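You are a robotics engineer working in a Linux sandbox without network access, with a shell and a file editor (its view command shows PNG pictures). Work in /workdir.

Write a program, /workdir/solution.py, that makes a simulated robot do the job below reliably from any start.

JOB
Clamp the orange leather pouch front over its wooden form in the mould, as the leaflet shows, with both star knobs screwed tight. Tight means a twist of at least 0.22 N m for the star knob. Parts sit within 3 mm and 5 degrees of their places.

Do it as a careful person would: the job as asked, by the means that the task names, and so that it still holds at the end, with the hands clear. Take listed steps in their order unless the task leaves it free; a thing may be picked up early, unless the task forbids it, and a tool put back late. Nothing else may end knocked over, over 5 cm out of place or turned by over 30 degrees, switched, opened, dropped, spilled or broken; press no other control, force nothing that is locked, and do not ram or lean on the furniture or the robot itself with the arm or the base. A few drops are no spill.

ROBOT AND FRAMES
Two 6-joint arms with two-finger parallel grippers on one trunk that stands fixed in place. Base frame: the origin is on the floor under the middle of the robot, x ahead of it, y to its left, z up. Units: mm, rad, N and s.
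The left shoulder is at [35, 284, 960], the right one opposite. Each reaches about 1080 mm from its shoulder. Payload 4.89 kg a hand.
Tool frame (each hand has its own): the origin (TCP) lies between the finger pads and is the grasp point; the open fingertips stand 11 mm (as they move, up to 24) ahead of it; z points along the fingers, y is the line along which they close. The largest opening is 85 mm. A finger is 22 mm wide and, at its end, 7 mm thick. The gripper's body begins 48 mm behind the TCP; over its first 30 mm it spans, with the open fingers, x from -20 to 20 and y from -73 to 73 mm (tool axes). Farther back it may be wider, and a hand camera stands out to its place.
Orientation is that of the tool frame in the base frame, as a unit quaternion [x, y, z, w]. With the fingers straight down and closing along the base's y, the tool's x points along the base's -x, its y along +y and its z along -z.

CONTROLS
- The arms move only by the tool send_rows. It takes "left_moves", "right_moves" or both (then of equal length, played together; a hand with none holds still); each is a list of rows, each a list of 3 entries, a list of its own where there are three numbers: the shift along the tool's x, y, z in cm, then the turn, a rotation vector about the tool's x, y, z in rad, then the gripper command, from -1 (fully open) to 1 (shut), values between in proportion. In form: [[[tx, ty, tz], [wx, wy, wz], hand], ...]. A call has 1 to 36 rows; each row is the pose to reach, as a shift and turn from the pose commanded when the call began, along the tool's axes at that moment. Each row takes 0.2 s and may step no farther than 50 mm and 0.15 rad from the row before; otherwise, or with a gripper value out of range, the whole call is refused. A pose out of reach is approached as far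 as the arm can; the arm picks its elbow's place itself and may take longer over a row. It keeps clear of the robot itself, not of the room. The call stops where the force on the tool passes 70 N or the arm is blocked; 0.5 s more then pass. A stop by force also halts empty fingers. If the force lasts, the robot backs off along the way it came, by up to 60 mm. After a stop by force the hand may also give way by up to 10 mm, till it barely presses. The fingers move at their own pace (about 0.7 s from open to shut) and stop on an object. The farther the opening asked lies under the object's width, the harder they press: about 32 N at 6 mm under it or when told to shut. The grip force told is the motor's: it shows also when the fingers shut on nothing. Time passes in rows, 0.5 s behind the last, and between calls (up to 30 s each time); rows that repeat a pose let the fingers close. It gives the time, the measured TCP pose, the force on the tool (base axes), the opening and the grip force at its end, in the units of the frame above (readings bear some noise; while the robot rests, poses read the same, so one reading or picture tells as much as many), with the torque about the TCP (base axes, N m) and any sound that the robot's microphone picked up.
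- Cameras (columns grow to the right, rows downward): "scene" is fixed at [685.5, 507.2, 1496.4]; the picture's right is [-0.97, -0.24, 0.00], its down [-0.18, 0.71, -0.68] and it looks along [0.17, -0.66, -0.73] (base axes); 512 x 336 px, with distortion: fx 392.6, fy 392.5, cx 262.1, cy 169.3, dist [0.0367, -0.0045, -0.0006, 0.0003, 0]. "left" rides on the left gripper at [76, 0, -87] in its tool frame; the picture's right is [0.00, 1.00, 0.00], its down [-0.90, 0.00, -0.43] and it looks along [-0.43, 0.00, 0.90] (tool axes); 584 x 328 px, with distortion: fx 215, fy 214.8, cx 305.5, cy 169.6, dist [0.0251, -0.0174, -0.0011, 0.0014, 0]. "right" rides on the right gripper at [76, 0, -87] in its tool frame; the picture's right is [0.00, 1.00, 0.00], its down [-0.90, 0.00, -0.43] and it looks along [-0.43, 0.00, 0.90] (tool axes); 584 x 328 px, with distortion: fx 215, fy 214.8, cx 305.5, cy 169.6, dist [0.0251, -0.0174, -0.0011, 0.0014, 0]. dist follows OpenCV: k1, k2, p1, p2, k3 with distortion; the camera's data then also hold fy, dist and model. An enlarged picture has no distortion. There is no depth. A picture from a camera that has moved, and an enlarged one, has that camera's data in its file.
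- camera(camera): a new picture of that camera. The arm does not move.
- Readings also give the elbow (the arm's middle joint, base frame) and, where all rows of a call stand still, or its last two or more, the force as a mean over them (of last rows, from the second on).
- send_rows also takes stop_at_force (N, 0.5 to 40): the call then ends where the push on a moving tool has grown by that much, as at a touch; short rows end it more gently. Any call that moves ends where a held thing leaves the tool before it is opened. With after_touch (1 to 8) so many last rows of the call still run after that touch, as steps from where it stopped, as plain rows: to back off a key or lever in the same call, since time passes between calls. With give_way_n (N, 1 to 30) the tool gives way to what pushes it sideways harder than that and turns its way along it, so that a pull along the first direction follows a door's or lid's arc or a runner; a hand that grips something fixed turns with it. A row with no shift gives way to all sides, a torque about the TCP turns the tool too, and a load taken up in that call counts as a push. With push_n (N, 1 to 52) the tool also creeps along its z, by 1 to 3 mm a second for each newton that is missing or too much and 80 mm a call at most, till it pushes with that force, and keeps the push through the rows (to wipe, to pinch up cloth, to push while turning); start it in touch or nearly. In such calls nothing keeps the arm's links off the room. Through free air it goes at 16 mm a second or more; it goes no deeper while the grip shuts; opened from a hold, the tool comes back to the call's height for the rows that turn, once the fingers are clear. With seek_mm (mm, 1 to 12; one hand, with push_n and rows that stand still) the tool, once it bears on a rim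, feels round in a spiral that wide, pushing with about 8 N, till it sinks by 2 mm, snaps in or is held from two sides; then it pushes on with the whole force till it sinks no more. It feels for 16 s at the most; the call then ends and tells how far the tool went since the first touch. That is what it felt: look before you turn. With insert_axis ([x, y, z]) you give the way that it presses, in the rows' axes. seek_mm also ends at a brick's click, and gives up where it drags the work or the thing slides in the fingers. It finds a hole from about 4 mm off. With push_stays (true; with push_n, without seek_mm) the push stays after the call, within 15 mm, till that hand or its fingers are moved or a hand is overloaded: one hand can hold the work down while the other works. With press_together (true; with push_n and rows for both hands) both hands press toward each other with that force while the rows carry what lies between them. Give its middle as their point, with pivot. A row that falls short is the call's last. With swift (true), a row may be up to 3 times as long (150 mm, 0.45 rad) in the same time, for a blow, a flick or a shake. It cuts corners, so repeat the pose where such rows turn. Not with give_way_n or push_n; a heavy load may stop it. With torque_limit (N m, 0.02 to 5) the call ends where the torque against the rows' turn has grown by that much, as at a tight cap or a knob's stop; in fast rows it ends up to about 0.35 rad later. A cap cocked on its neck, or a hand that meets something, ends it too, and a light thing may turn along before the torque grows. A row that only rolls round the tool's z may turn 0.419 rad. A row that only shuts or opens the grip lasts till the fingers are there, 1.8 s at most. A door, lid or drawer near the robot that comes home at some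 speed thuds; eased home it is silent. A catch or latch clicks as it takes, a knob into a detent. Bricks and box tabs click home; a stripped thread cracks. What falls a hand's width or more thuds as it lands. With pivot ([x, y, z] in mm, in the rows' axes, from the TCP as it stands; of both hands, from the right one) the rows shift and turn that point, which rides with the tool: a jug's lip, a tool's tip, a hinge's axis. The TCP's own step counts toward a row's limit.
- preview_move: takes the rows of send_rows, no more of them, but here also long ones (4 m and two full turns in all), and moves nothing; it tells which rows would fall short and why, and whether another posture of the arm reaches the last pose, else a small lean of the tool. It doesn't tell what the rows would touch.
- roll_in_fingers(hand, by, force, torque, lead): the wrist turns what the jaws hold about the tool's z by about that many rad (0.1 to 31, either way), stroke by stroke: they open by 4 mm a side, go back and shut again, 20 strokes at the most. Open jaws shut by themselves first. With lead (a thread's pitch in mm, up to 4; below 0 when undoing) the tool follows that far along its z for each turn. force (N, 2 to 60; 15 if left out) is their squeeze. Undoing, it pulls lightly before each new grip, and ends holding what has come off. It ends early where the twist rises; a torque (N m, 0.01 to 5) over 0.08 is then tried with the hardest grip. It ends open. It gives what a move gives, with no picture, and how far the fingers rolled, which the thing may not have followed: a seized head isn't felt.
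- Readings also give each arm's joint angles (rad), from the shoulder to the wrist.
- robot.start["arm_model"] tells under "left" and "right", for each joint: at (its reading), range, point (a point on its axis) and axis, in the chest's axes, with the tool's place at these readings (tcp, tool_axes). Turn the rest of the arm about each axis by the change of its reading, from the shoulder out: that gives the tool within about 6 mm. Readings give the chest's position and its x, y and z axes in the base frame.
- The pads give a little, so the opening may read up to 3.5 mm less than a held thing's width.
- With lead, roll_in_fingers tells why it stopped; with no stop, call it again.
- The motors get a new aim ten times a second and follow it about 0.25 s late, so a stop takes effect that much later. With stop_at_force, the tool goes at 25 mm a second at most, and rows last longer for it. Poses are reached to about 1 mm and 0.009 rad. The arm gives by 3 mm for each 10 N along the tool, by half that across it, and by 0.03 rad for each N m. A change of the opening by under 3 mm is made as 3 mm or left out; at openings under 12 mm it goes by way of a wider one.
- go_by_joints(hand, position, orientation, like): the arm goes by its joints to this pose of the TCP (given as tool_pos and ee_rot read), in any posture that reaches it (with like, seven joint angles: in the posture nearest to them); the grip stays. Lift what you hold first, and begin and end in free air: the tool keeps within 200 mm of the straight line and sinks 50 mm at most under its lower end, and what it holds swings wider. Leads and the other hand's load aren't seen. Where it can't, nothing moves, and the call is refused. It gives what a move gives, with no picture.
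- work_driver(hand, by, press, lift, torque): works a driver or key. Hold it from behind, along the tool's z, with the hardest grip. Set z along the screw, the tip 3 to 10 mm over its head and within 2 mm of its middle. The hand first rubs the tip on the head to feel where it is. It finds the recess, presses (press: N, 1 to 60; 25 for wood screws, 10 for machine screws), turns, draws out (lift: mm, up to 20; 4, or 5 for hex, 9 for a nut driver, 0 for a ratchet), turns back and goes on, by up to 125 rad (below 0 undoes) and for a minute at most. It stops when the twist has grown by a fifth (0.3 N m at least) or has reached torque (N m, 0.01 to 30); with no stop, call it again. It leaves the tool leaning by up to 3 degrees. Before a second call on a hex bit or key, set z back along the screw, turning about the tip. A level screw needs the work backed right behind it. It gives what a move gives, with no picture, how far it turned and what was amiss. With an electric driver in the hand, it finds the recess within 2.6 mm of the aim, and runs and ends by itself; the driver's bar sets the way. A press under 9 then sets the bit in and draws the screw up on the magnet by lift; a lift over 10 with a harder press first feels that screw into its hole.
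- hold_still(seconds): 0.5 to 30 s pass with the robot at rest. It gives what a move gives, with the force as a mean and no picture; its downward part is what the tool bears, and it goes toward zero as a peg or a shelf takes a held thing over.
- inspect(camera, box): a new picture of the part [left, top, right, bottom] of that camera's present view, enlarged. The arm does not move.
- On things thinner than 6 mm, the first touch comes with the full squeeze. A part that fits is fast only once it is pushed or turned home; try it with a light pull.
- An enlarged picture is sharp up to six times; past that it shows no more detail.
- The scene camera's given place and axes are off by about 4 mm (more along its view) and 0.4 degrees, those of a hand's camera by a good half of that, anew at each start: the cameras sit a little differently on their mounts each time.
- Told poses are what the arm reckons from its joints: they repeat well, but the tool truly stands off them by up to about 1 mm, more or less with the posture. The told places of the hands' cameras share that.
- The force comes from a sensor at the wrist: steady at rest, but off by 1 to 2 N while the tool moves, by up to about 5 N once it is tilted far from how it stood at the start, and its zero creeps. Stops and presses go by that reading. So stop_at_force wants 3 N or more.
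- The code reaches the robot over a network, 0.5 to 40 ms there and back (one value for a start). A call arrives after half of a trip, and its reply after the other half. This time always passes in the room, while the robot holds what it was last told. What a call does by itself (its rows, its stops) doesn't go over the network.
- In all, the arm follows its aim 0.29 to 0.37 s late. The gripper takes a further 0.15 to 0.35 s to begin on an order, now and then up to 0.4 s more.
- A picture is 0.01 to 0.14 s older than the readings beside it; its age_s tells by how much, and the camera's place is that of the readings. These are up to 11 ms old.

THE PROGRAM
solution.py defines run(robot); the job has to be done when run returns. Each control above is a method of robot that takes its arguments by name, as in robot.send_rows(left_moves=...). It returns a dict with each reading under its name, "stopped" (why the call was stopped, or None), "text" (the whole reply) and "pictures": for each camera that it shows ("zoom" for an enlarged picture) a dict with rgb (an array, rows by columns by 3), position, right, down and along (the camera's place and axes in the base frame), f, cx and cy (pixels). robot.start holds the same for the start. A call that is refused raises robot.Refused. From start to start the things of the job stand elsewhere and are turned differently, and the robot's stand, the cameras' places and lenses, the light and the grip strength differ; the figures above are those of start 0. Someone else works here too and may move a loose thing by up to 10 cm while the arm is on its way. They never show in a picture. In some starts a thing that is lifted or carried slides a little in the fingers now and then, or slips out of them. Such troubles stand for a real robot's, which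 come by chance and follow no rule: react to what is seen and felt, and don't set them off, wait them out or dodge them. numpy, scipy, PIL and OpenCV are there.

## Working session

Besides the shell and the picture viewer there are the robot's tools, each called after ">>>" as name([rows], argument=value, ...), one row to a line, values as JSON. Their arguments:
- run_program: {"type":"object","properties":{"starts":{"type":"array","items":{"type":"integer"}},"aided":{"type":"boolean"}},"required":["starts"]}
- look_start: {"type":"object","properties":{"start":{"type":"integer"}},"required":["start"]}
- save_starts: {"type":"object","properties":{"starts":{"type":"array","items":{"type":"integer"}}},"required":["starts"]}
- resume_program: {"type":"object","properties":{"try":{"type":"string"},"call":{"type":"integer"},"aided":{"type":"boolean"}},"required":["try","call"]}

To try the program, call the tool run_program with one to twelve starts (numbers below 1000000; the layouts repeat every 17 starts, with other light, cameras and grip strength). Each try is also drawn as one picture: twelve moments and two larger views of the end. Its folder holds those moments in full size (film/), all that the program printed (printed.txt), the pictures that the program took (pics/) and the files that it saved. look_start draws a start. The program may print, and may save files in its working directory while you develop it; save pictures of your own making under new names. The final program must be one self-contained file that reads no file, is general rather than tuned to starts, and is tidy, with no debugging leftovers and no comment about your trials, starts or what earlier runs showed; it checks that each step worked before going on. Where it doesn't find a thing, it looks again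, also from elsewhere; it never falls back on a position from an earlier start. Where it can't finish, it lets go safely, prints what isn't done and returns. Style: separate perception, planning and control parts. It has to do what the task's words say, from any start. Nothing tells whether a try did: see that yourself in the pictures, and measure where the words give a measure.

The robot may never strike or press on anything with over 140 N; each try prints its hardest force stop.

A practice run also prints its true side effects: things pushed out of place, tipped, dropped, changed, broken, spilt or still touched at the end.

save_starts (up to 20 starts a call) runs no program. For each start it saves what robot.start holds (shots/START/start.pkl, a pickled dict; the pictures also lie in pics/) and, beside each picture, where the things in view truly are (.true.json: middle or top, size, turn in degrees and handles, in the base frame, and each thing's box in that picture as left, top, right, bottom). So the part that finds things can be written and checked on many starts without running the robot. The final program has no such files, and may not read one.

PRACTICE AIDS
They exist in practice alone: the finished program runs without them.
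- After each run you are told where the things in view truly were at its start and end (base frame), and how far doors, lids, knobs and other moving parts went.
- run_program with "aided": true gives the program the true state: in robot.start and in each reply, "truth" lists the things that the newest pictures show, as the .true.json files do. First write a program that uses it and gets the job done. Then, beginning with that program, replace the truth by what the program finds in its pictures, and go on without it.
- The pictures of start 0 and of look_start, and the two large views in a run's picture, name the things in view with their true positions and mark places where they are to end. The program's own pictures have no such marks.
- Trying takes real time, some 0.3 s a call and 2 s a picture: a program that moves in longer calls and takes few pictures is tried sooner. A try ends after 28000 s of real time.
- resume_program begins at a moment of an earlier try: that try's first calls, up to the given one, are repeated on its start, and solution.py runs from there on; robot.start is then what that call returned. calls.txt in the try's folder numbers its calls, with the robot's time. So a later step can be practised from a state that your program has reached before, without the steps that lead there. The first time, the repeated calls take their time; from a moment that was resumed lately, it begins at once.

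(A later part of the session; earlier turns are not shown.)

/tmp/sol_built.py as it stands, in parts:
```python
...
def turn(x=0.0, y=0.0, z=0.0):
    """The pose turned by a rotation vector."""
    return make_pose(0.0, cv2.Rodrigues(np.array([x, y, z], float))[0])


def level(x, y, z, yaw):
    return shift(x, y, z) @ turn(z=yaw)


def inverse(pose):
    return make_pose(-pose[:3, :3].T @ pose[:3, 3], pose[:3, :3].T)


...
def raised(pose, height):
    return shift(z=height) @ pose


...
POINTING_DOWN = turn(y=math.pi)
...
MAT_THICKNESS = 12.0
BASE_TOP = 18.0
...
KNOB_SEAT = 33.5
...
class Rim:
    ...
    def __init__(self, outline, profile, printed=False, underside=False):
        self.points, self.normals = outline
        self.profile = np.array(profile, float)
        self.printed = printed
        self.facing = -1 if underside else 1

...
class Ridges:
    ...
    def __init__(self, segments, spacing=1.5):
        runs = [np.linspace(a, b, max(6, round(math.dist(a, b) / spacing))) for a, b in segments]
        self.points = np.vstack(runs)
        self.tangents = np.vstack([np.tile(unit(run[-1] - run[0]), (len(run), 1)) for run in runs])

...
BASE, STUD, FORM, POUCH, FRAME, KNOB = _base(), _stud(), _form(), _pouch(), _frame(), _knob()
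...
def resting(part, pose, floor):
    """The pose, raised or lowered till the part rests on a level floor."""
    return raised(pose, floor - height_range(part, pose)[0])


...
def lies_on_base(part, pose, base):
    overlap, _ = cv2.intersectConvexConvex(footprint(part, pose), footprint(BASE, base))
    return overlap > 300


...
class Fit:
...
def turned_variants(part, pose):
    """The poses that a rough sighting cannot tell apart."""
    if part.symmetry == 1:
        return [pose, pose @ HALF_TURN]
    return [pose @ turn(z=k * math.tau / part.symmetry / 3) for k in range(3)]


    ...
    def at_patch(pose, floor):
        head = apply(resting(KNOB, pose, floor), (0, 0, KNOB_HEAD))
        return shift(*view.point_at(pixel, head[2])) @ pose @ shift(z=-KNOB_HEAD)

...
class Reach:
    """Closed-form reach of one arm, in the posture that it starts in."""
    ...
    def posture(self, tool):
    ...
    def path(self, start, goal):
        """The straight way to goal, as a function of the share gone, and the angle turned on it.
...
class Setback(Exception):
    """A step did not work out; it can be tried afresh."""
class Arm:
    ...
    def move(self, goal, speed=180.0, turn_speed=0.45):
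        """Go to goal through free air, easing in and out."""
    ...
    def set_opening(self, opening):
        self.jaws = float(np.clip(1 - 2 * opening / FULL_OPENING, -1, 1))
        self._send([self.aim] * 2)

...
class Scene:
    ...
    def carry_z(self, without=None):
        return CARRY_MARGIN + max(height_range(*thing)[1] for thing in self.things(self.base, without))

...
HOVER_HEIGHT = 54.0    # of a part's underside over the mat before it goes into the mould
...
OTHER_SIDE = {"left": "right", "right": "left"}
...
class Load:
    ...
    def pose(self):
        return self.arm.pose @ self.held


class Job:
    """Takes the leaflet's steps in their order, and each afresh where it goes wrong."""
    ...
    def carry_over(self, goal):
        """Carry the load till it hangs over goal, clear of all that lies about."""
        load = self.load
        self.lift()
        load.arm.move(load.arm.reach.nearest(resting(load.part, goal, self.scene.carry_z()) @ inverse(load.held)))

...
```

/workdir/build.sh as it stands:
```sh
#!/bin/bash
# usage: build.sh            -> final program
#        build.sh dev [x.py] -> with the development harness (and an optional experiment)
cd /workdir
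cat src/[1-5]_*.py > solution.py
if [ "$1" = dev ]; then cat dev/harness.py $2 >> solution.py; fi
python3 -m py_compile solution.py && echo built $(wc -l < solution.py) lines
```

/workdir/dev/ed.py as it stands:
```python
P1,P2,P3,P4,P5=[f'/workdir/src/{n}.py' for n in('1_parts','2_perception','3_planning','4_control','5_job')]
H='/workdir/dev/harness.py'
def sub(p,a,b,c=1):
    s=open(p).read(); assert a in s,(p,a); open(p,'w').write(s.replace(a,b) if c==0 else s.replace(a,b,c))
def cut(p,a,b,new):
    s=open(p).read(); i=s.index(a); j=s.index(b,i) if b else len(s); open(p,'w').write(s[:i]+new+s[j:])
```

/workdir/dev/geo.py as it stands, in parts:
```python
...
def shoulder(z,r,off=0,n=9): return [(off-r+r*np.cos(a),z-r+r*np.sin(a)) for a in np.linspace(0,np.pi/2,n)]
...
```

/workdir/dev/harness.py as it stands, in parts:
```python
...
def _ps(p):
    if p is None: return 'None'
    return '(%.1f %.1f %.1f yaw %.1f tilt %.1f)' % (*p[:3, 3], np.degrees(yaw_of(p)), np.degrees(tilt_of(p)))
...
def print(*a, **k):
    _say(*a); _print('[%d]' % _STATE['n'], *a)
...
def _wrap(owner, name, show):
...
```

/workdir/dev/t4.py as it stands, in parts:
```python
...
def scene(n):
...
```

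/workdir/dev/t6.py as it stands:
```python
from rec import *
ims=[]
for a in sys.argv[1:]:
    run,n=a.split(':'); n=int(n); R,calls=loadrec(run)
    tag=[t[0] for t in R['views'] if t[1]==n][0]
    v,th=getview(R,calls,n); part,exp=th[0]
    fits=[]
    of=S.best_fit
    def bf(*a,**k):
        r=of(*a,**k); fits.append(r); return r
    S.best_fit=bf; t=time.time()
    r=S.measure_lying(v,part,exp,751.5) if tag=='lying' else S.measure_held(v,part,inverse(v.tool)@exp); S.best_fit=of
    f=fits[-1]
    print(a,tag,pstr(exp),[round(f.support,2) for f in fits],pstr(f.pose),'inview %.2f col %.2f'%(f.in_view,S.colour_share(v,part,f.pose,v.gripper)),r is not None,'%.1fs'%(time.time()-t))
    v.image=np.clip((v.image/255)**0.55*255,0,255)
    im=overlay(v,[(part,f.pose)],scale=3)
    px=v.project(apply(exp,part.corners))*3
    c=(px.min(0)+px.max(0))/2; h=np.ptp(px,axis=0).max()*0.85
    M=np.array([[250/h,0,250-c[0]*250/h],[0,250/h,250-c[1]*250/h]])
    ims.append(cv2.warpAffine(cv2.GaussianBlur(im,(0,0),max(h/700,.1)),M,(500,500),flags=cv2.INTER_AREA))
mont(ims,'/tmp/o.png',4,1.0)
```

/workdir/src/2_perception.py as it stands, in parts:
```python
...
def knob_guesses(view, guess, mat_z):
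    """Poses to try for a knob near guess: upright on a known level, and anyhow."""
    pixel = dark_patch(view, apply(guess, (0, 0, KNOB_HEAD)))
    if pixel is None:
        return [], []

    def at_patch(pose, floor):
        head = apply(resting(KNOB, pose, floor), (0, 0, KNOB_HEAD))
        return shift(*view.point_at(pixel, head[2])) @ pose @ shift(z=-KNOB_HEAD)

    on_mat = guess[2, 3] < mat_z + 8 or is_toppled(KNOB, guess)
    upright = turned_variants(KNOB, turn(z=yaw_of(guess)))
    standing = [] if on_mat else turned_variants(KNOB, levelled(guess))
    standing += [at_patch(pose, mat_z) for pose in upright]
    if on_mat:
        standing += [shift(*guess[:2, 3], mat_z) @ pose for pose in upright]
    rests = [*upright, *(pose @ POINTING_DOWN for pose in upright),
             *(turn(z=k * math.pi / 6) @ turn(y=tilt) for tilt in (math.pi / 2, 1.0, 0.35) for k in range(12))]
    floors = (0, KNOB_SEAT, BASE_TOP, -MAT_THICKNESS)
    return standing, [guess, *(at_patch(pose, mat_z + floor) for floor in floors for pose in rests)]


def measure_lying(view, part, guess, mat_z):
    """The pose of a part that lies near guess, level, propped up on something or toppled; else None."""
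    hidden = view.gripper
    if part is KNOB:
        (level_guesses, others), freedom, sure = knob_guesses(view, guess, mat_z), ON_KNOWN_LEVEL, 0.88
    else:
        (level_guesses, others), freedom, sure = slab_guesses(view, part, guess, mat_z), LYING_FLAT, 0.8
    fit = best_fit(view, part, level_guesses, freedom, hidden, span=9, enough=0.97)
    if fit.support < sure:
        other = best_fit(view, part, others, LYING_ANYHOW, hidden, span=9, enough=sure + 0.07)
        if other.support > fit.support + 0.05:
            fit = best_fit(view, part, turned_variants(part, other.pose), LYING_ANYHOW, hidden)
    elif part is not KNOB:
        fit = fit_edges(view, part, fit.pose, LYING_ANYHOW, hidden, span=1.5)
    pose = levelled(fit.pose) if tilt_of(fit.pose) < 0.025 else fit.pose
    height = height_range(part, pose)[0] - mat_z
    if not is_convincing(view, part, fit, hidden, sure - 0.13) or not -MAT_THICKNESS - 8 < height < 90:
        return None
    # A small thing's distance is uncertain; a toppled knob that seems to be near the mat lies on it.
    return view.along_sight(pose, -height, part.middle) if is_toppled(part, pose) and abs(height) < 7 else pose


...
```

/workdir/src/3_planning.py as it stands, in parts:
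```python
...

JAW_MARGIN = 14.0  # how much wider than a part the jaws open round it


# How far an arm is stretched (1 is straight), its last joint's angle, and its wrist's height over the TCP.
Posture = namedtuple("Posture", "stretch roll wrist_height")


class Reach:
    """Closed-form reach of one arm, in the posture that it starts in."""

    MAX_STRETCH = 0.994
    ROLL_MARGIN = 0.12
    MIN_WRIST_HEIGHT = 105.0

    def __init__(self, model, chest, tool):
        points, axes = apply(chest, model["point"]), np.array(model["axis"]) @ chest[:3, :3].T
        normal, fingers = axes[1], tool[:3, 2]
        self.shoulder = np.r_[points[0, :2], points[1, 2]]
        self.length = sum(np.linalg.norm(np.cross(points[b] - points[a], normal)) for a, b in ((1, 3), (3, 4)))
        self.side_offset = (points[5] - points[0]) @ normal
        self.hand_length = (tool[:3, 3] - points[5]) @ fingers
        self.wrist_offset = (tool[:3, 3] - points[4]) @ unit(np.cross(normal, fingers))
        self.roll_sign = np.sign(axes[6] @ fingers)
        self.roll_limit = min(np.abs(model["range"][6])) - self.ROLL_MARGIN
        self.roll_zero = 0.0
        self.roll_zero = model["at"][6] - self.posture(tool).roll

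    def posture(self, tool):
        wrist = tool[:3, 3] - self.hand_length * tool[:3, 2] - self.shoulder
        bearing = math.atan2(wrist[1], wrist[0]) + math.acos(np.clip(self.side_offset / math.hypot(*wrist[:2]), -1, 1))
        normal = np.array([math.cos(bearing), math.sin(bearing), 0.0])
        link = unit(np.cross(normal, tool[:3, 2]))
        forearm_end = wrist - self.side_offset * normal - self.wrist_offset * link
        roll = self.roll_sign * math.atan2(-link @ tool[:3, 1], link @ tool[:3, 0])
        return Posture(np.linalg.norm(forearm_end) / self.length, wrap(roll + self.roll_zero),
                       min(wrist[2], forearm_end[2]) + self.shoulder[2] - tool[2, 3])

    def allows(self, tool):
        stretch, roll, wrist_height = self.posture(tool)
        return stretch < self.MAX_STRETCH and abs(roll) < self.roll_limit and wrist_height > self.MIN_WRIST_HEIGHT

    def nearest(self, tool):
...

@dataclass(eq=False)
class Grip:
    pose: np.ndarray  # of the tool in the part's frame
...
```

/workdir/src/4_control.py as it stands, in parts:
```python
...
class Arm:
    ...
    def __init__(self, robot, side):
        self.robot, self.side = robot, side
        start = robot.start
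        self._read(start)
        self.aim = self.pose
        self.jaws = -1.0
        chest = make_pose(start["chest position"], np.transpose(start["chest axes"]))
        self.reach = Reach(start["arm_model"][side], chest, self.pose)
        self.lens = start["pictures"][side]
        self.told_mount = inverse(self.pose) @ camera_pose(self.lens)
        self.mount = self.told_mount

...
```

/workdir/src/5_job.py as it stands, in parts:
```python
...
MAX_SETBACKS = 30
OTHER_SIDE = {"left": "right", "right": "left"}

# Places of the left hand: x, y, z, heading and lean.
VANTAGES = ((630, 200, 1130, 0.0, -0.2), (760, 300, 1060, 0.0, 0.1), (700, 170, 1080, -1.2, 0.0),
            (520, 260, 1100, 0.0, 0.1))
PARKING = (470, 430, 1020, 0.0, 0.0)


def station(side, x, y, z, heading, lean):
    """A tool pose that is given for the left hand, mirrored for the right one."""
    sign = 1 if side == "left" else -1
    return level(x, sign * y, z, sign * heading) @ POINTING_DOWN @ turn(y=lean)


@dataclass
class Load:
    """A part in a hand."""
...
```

View /tmp/o.png

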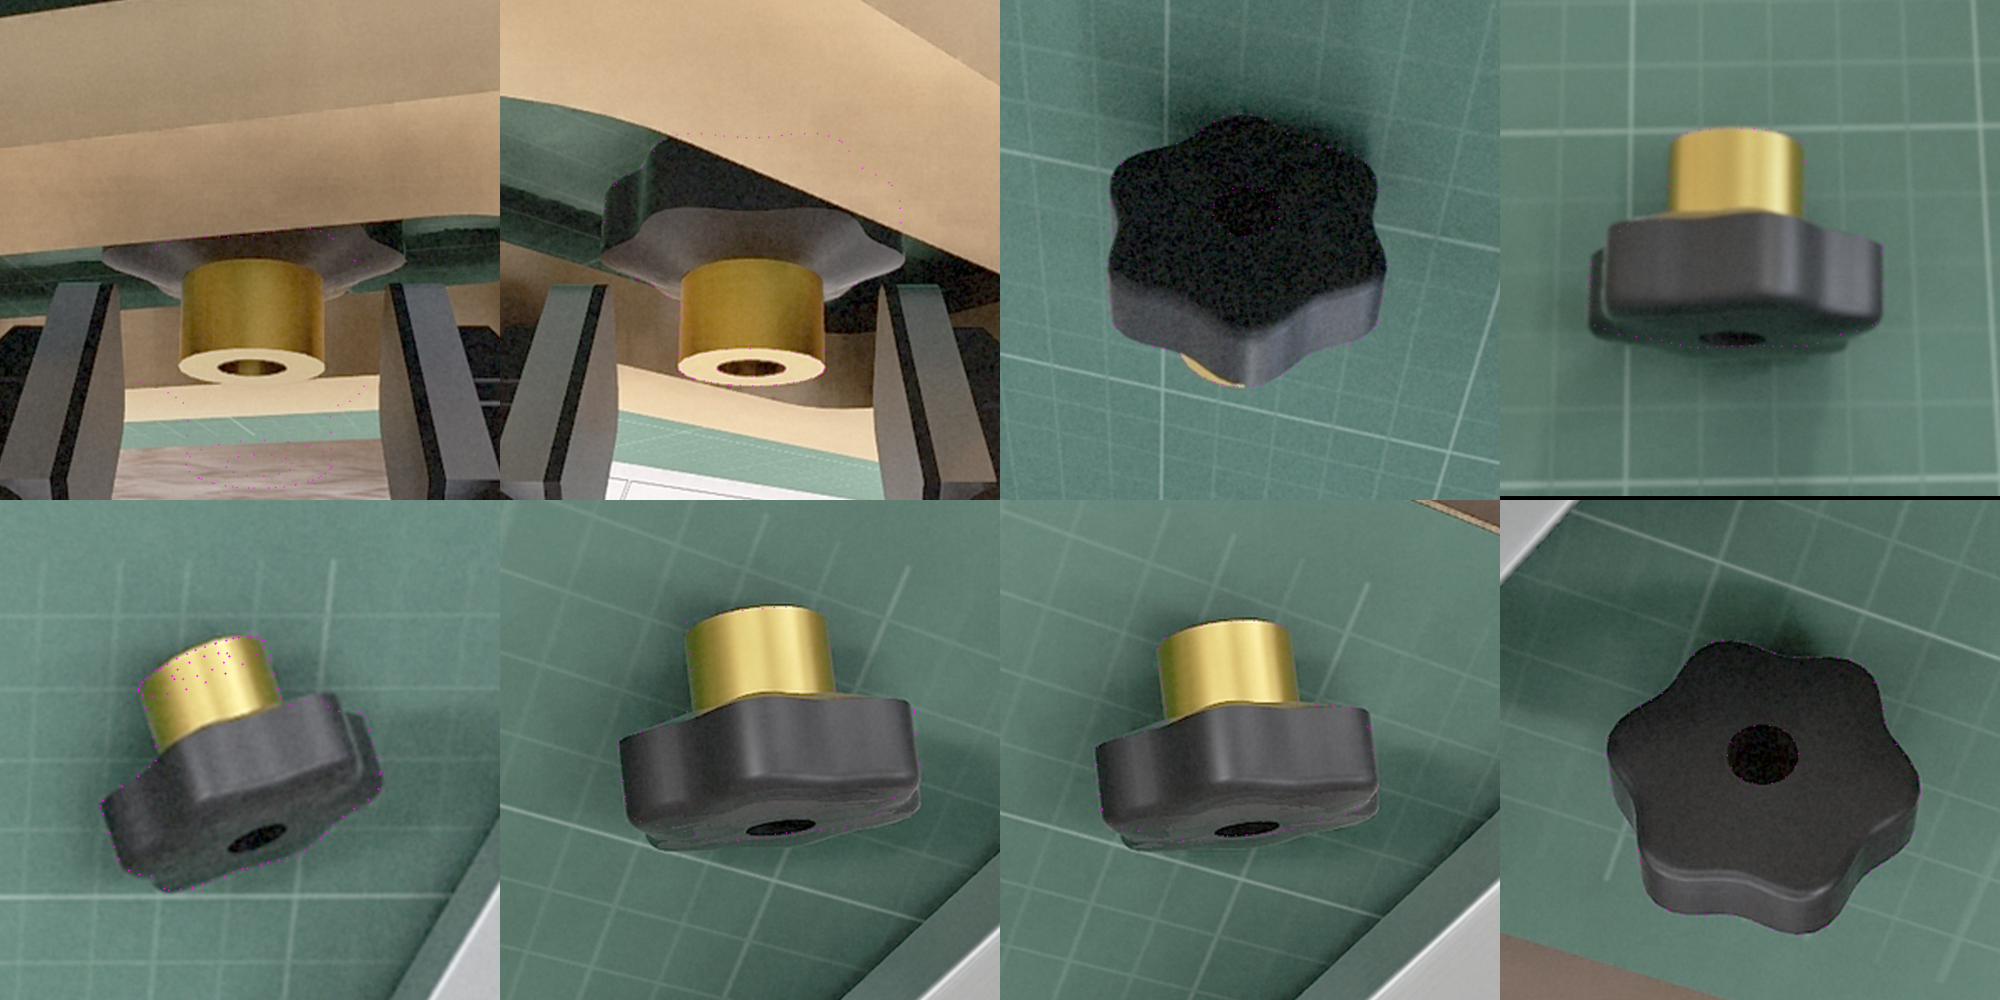

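```bash
cd /workdir/dev; python3 - <<'EOF'
from ed import *
sub(P2,"""             *(turn(z=k * math.pi / 6) @ turn(y=tilt) for tilt in (math.pi / 2, 1.0, 0.35) for k in range(12))]
    floors = (0, KNOB_SEAT, BASE_TOP, -MAT_THICKNESS)
    return standing, [guess, *(at_patch(pose, mat_z + floor) for floor in floors for pose in rests)]""",
"""             *(turn(z=k * math.pi / 6) @ turn(y=tilt) @ turn(z=spin)
               for tilt in (0.92, math.pi / 2, 0.35) for k in range(12) for spin in (0, math.pi / 6))]
    anyhow = [at_patch(pose, mat_z + floor) for floor in (0, KNOB_SEAT) for pose in rests]
    return standing, turned_variants(KNOB, guess) + anyhow""")
sub(P2,"fit, hidden, sure - 0.13) or","fit, hidden, 0.7) or")
# wrist clear of the parked arm
sub(P3,"""# How far an arm is stretched (1 is straight), its last joint's angle, and its wrist's height over the TCP.
Posture = namedtuple("Posture", "stretch roll wrist_height")
""",'''OTHER_SIDE = {"left": "right", "right": "left"}

# Places of the left hand: x, y, z, heading and lean.
VANTAGES = ((630, 200, 1130, 0.0, -0.2), (760, 300, 1060, 0.0, 0.1), (700, 170, 1080, -1.2, 0.0),
            (520, 260, 1100, 0.0, 0.1))
PARKING = (470, 430, 1020, 0.0, 0.0)

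# How far an arm is stretched (1 is straight), its last joint's angle, and the two ends of its wrist link.
Posture = namedtuple("Posture", "stretch roll wrist")


def station(side, x, y, z, heading, lean):
    """A tool pose that is given for the left hand, mirrored for the right one."""
    sign = 1 if side == "left" else -1
    return level(x, sign * y, z, sign * heading) @ POINTING_DOWN @ turn(y=lean)
''')
sub(P3,"round it\n\n\nOTHER_SIDE","round it\nOTHER_SIDE")
cut(P5,'OTHER_SIDE = {"left"','@dataclass\nclass Load','\n\n')
sub(P3,"""                       min(wrist[2], forearm_end[2]) + self.shoulder[2] - tool[2, 3])""","""                       self.shoulder + [wrist, forearm_end + self.side_offset * normal])""")
sub(P3,"""        stretch, roll, wrist_height = self.posture(tool)
        return stretch < self.MAX_STRETCH and abs(roll) < self.roll_limit and wrist_height > self.MIN_WRIST_HEIGHT
""","""        \"\"\"Whether the arm can take this pose with its wrist clear of the table and of the other, parked hand.\"\"\"
        stretch, roll, wrist = self.posture(tool)
        return (stretch < self.MAX_STRETCH and abs(roll) < self.roll_limit and wrist[:, 2].min() > tool[2, 3] + 105
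                and np.linalg.norm(wrist[:, :2] - self.other_hand, axis=1).min() > 270)
""")
sub(P3,"    MIN_WRIST_HEIGHT = 105.0\n","")
sub(P3,"    def __init__(self, model, chest, tool):\n","    def __init__(self, side, model, chest, tool):\n        self.other_hand = station(OTHER_SIDE[side], *PARKING)[:2, 3]\n")
sub(P4,'Reach(start["arm_model"]','Reach(side, start["arm_model"]')
EOF
python3 t4.py | cut -c1-220; python3 t6.py 015_start6:105 015_start10:157 015_start28:119 015_start28:123 015_start28:125
cd ..; cat > dev/exp_drops.py <<'EOF'

SNUG_HEIGHT = 45.0
MAX_SETBACKS = 16
_init = Job.__init__
def _fast(self, robot):
    _init(self, robot); self.screwing = [(0, False), (1, False)]
    self.rng = np.random.default_rng(int(abs(self.arms['left'].pose[:3, 3].sum()) * 10) + SEED)
    self.faults = {FORM: 1, POUCH: 1, FRAME: 1, KNOB: 1}
SEED = 1
Job.__init__ = _fast
_fetch = Job.fetch
def _faulty_fetch(self, part, seats):
    seat = _fetch(self, part, seats)
    if self.faults[part] and (part is not KNOB or self.rng.random() < 0.6):
        self.faults[part] -= 1
        rng, load = self.rng, self.load
        goal = self.scene.base @ seat
        if rng.random() < 0.5:
            self.carry_over(goal)
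            off = level(*rng.normal(0, 1.5, 2), 0, rng.normal(0, 0.01))
            load.arm.move(raised(goal @ off, HOVER_HEIGHT + 4 - seat[2, 3]) @ inverse(load.held)); kind = 'hover'
        else:
            start = load.arm.aim
            pose_at, _ = load.arm.reach.path(start, resting(part, goal, self.scene.carry_z()) @ inverse(load.held))
            share = rng.uniform(0.55, 0.97)
            load.arm.move(pose_at(share)); kind = 'way %.2f' % share
        print('FAULT', part.name, kind, _ps(inverse(self.scene.base) @ load.pose))
        load.arm.set_opening(load.width + 8); load.arm.set_opening(0)
        raise Setback('dropped on purpose')
    return seat
Job.fetch = _faulty_fetch
def _rec(r, sc, part, pose):
    if lies_on_base(part, pose, sc.base) and any(t.pose is pose for t in sc.loose): print('   on mould:', part.name, _ps(inverse(sc.base) @ pose))
_wrap(Scene, 'record', _rec)
_wrap(Job, 'press_frame_home', lambda *a: print('PRESSED'))
EOF
./build.sh dev dev/exp_drops.py
```

```text
0 no mat
1 [ 828. -192.] form:r c0.2 l0.0/0.0 0.1s | front:r c0.2 l0.0/0.0 0.1s | frame:r c0.2 l0.0/0.0 0.0s |  knob:r c0.1 l0.0/0.0 0.1s |  knob:r c0.1 l0.0/0.0 0.0s
2 no mat
3 [762. -39.] form:l c0.5 l0.0/0.0 0.1s | front:l c0.5 l0.0/0.0 0.0s | frame:r c0.4 l0.0/0.0 0.0s |  knob:r c0.1 l0.0/0.0 0.1s |  knob:r c0.1 l0.0/0.0 0.0s
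4 [670. -24.] form:r c0.8 l0.0/0.0 0.1s | front:l c0.6 l0.0/0.0 0.0s | frame:r c0.8 l0.0/0.0 0.0s |  knob:r c0.1 l0.0/0.0 0.1s |  knob:r c0.1 l0.0/0.0 0.0s
5 [768.   4.] form:l c0.5 l0.0/0.0 0.0s | front:l c0.4 l0.0/0.0 0.0s | frame:r c0.6 l0.0/0.0 0.0s |  knob:r c0.1 l0.0/0.0 0.1s |  knob:r c0.1 l0.0/0.0 0.0s
6 [625.  -6.] form:l c0.8 l0.0/0.0 0.1s | front:l c0.8 l0.0/0.0 0.0s | frame:r c0.8 l0.0/0.0 0.0s |  knob:r c0.1 l0.0/0.0 0.1s |  knob:r c0.0 l0.0/0.0 0.0s
7 no mat
8 no mat
9 [ 744. -130.] form:r c0.1 l0.0/0.0 0.1s | front:r c0.1 l0.0/0.0 0.1s | frame:r c0.3 l0.0/0.0 0.0s |  knob:r c0.0 l0.0/0.0 0.1s |  knob:r c0.0 l0.0/0.0 0.1s
10 [641. -74.] form:l c0.3 l0.0/0.0 0.1s | front:l c0.3 l0.0/0.0 0.1s | frame:r c0.1 l0.0/0.0 0.0s |  knob:r c0.1 l0.0/0.0 0.1s |  knob:r c0.0 l0.0/0.0 0.1s
11 [782. -73.] form:l c0.4 l0.0/0.0 0.1s | front:l c0.4 l0.0/0.0 0.1s | frame:r c0.3 l0.0/0.0 0.0s |  knob:r c0.1 l0.0/0.0 0.1s |  knob:r c0.1 l0.0/0.0 0.1s
12 [839.  54.] form:l c0.8 l0.0/0.0 0.1s | front:l c0.9 l0.0/0.0 0.1s | frame:l c0.8 l0.0/0.0 0.0s |  knob:r>RELAY[625. -10.] c3.7 l0.0/0.0 4.5s |  knob:l c0.1 l0.0/0.0 2.8s |  knob:r c0.1 l0.0/0.0 0.0s
13 no mat
14 [ 777. -117.] form:r c0.2 l0.0/0.0 0.1s | front:r c0.8 l0.0/0.0 0.1s | frame:r c0.4 l0.0/0.0 0.0s |  knob:r c0.0 l0.0/0.0 0.1s |  knob:r c0.0 l0.0/0.0 0.0s
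15 [720. -57.] form:r c0.7 l0.0/0.0 0.1s | front:l c0.8 l0.0/0.0 0.0s | frame:r c0.5 l0.0/0.0 0.0s |  knob:r c0.1 l0.0/0.0 0.1s |  knob:r c0.1 l0.0/0.0 0.0s
16 [ 721. -174.] form:r c0.8 l0.0/0.0 0.0s | front:l c0.6 l0.0/0.0 0.0s | frame:r c0.4 l0.0/0.0 0.0s |  knob:r c0.1 l0.0/0.0 0.1s |  knob:r c0.1 l0.0/0.0 0.1s
015_start6:105 lying (768.98 -0.83 769.91 yaw -179.30 tilt 90.13) [0.47, 0.76, 0.74] (769.82 -0.30 769.84 yaw -176.82 tilt 89.32) inview 1.00 col 0.85 True 4.2s
015_start10:157 lying (775.60 -55.06 769.60 yaw -162.56 tilt 89.91) [0.35, 0.67, 0.64] (777.49 -57.49 766.78 yaw -150.20 tilt 94.56) inview 1.00 col 0.66 False 4.4s
015_start28:119 lying (670.00 -127.50 750.43 yaw 0.00 tilt 0.00) [0.45, 0.99, 0.98] (661.78 -133.65 758.23 yaw -2.96 tilt 53.15) inview 1.00 col 0.70 True 0.4s
015_start28:123 lying (660.50 -134.06 760.62 yaw 111.18 tilt 86.38) [0.34, 0.75, 0.82] (660.73 -131.35 752.08 yaw 89.94 tilt 55.62) inview 1.00 col 0.72 True 3.9s
015_start28:125 lying (670.00 -127.50 750.43 yaw 0.00 tilt 0.00) [0.45, 0.88, 0.83] (661.26 -130.88 750.39 yaw 15.52 tilt 55.03) inview 1.00 col 0.73 True 3.2s
built 1867 lines
```

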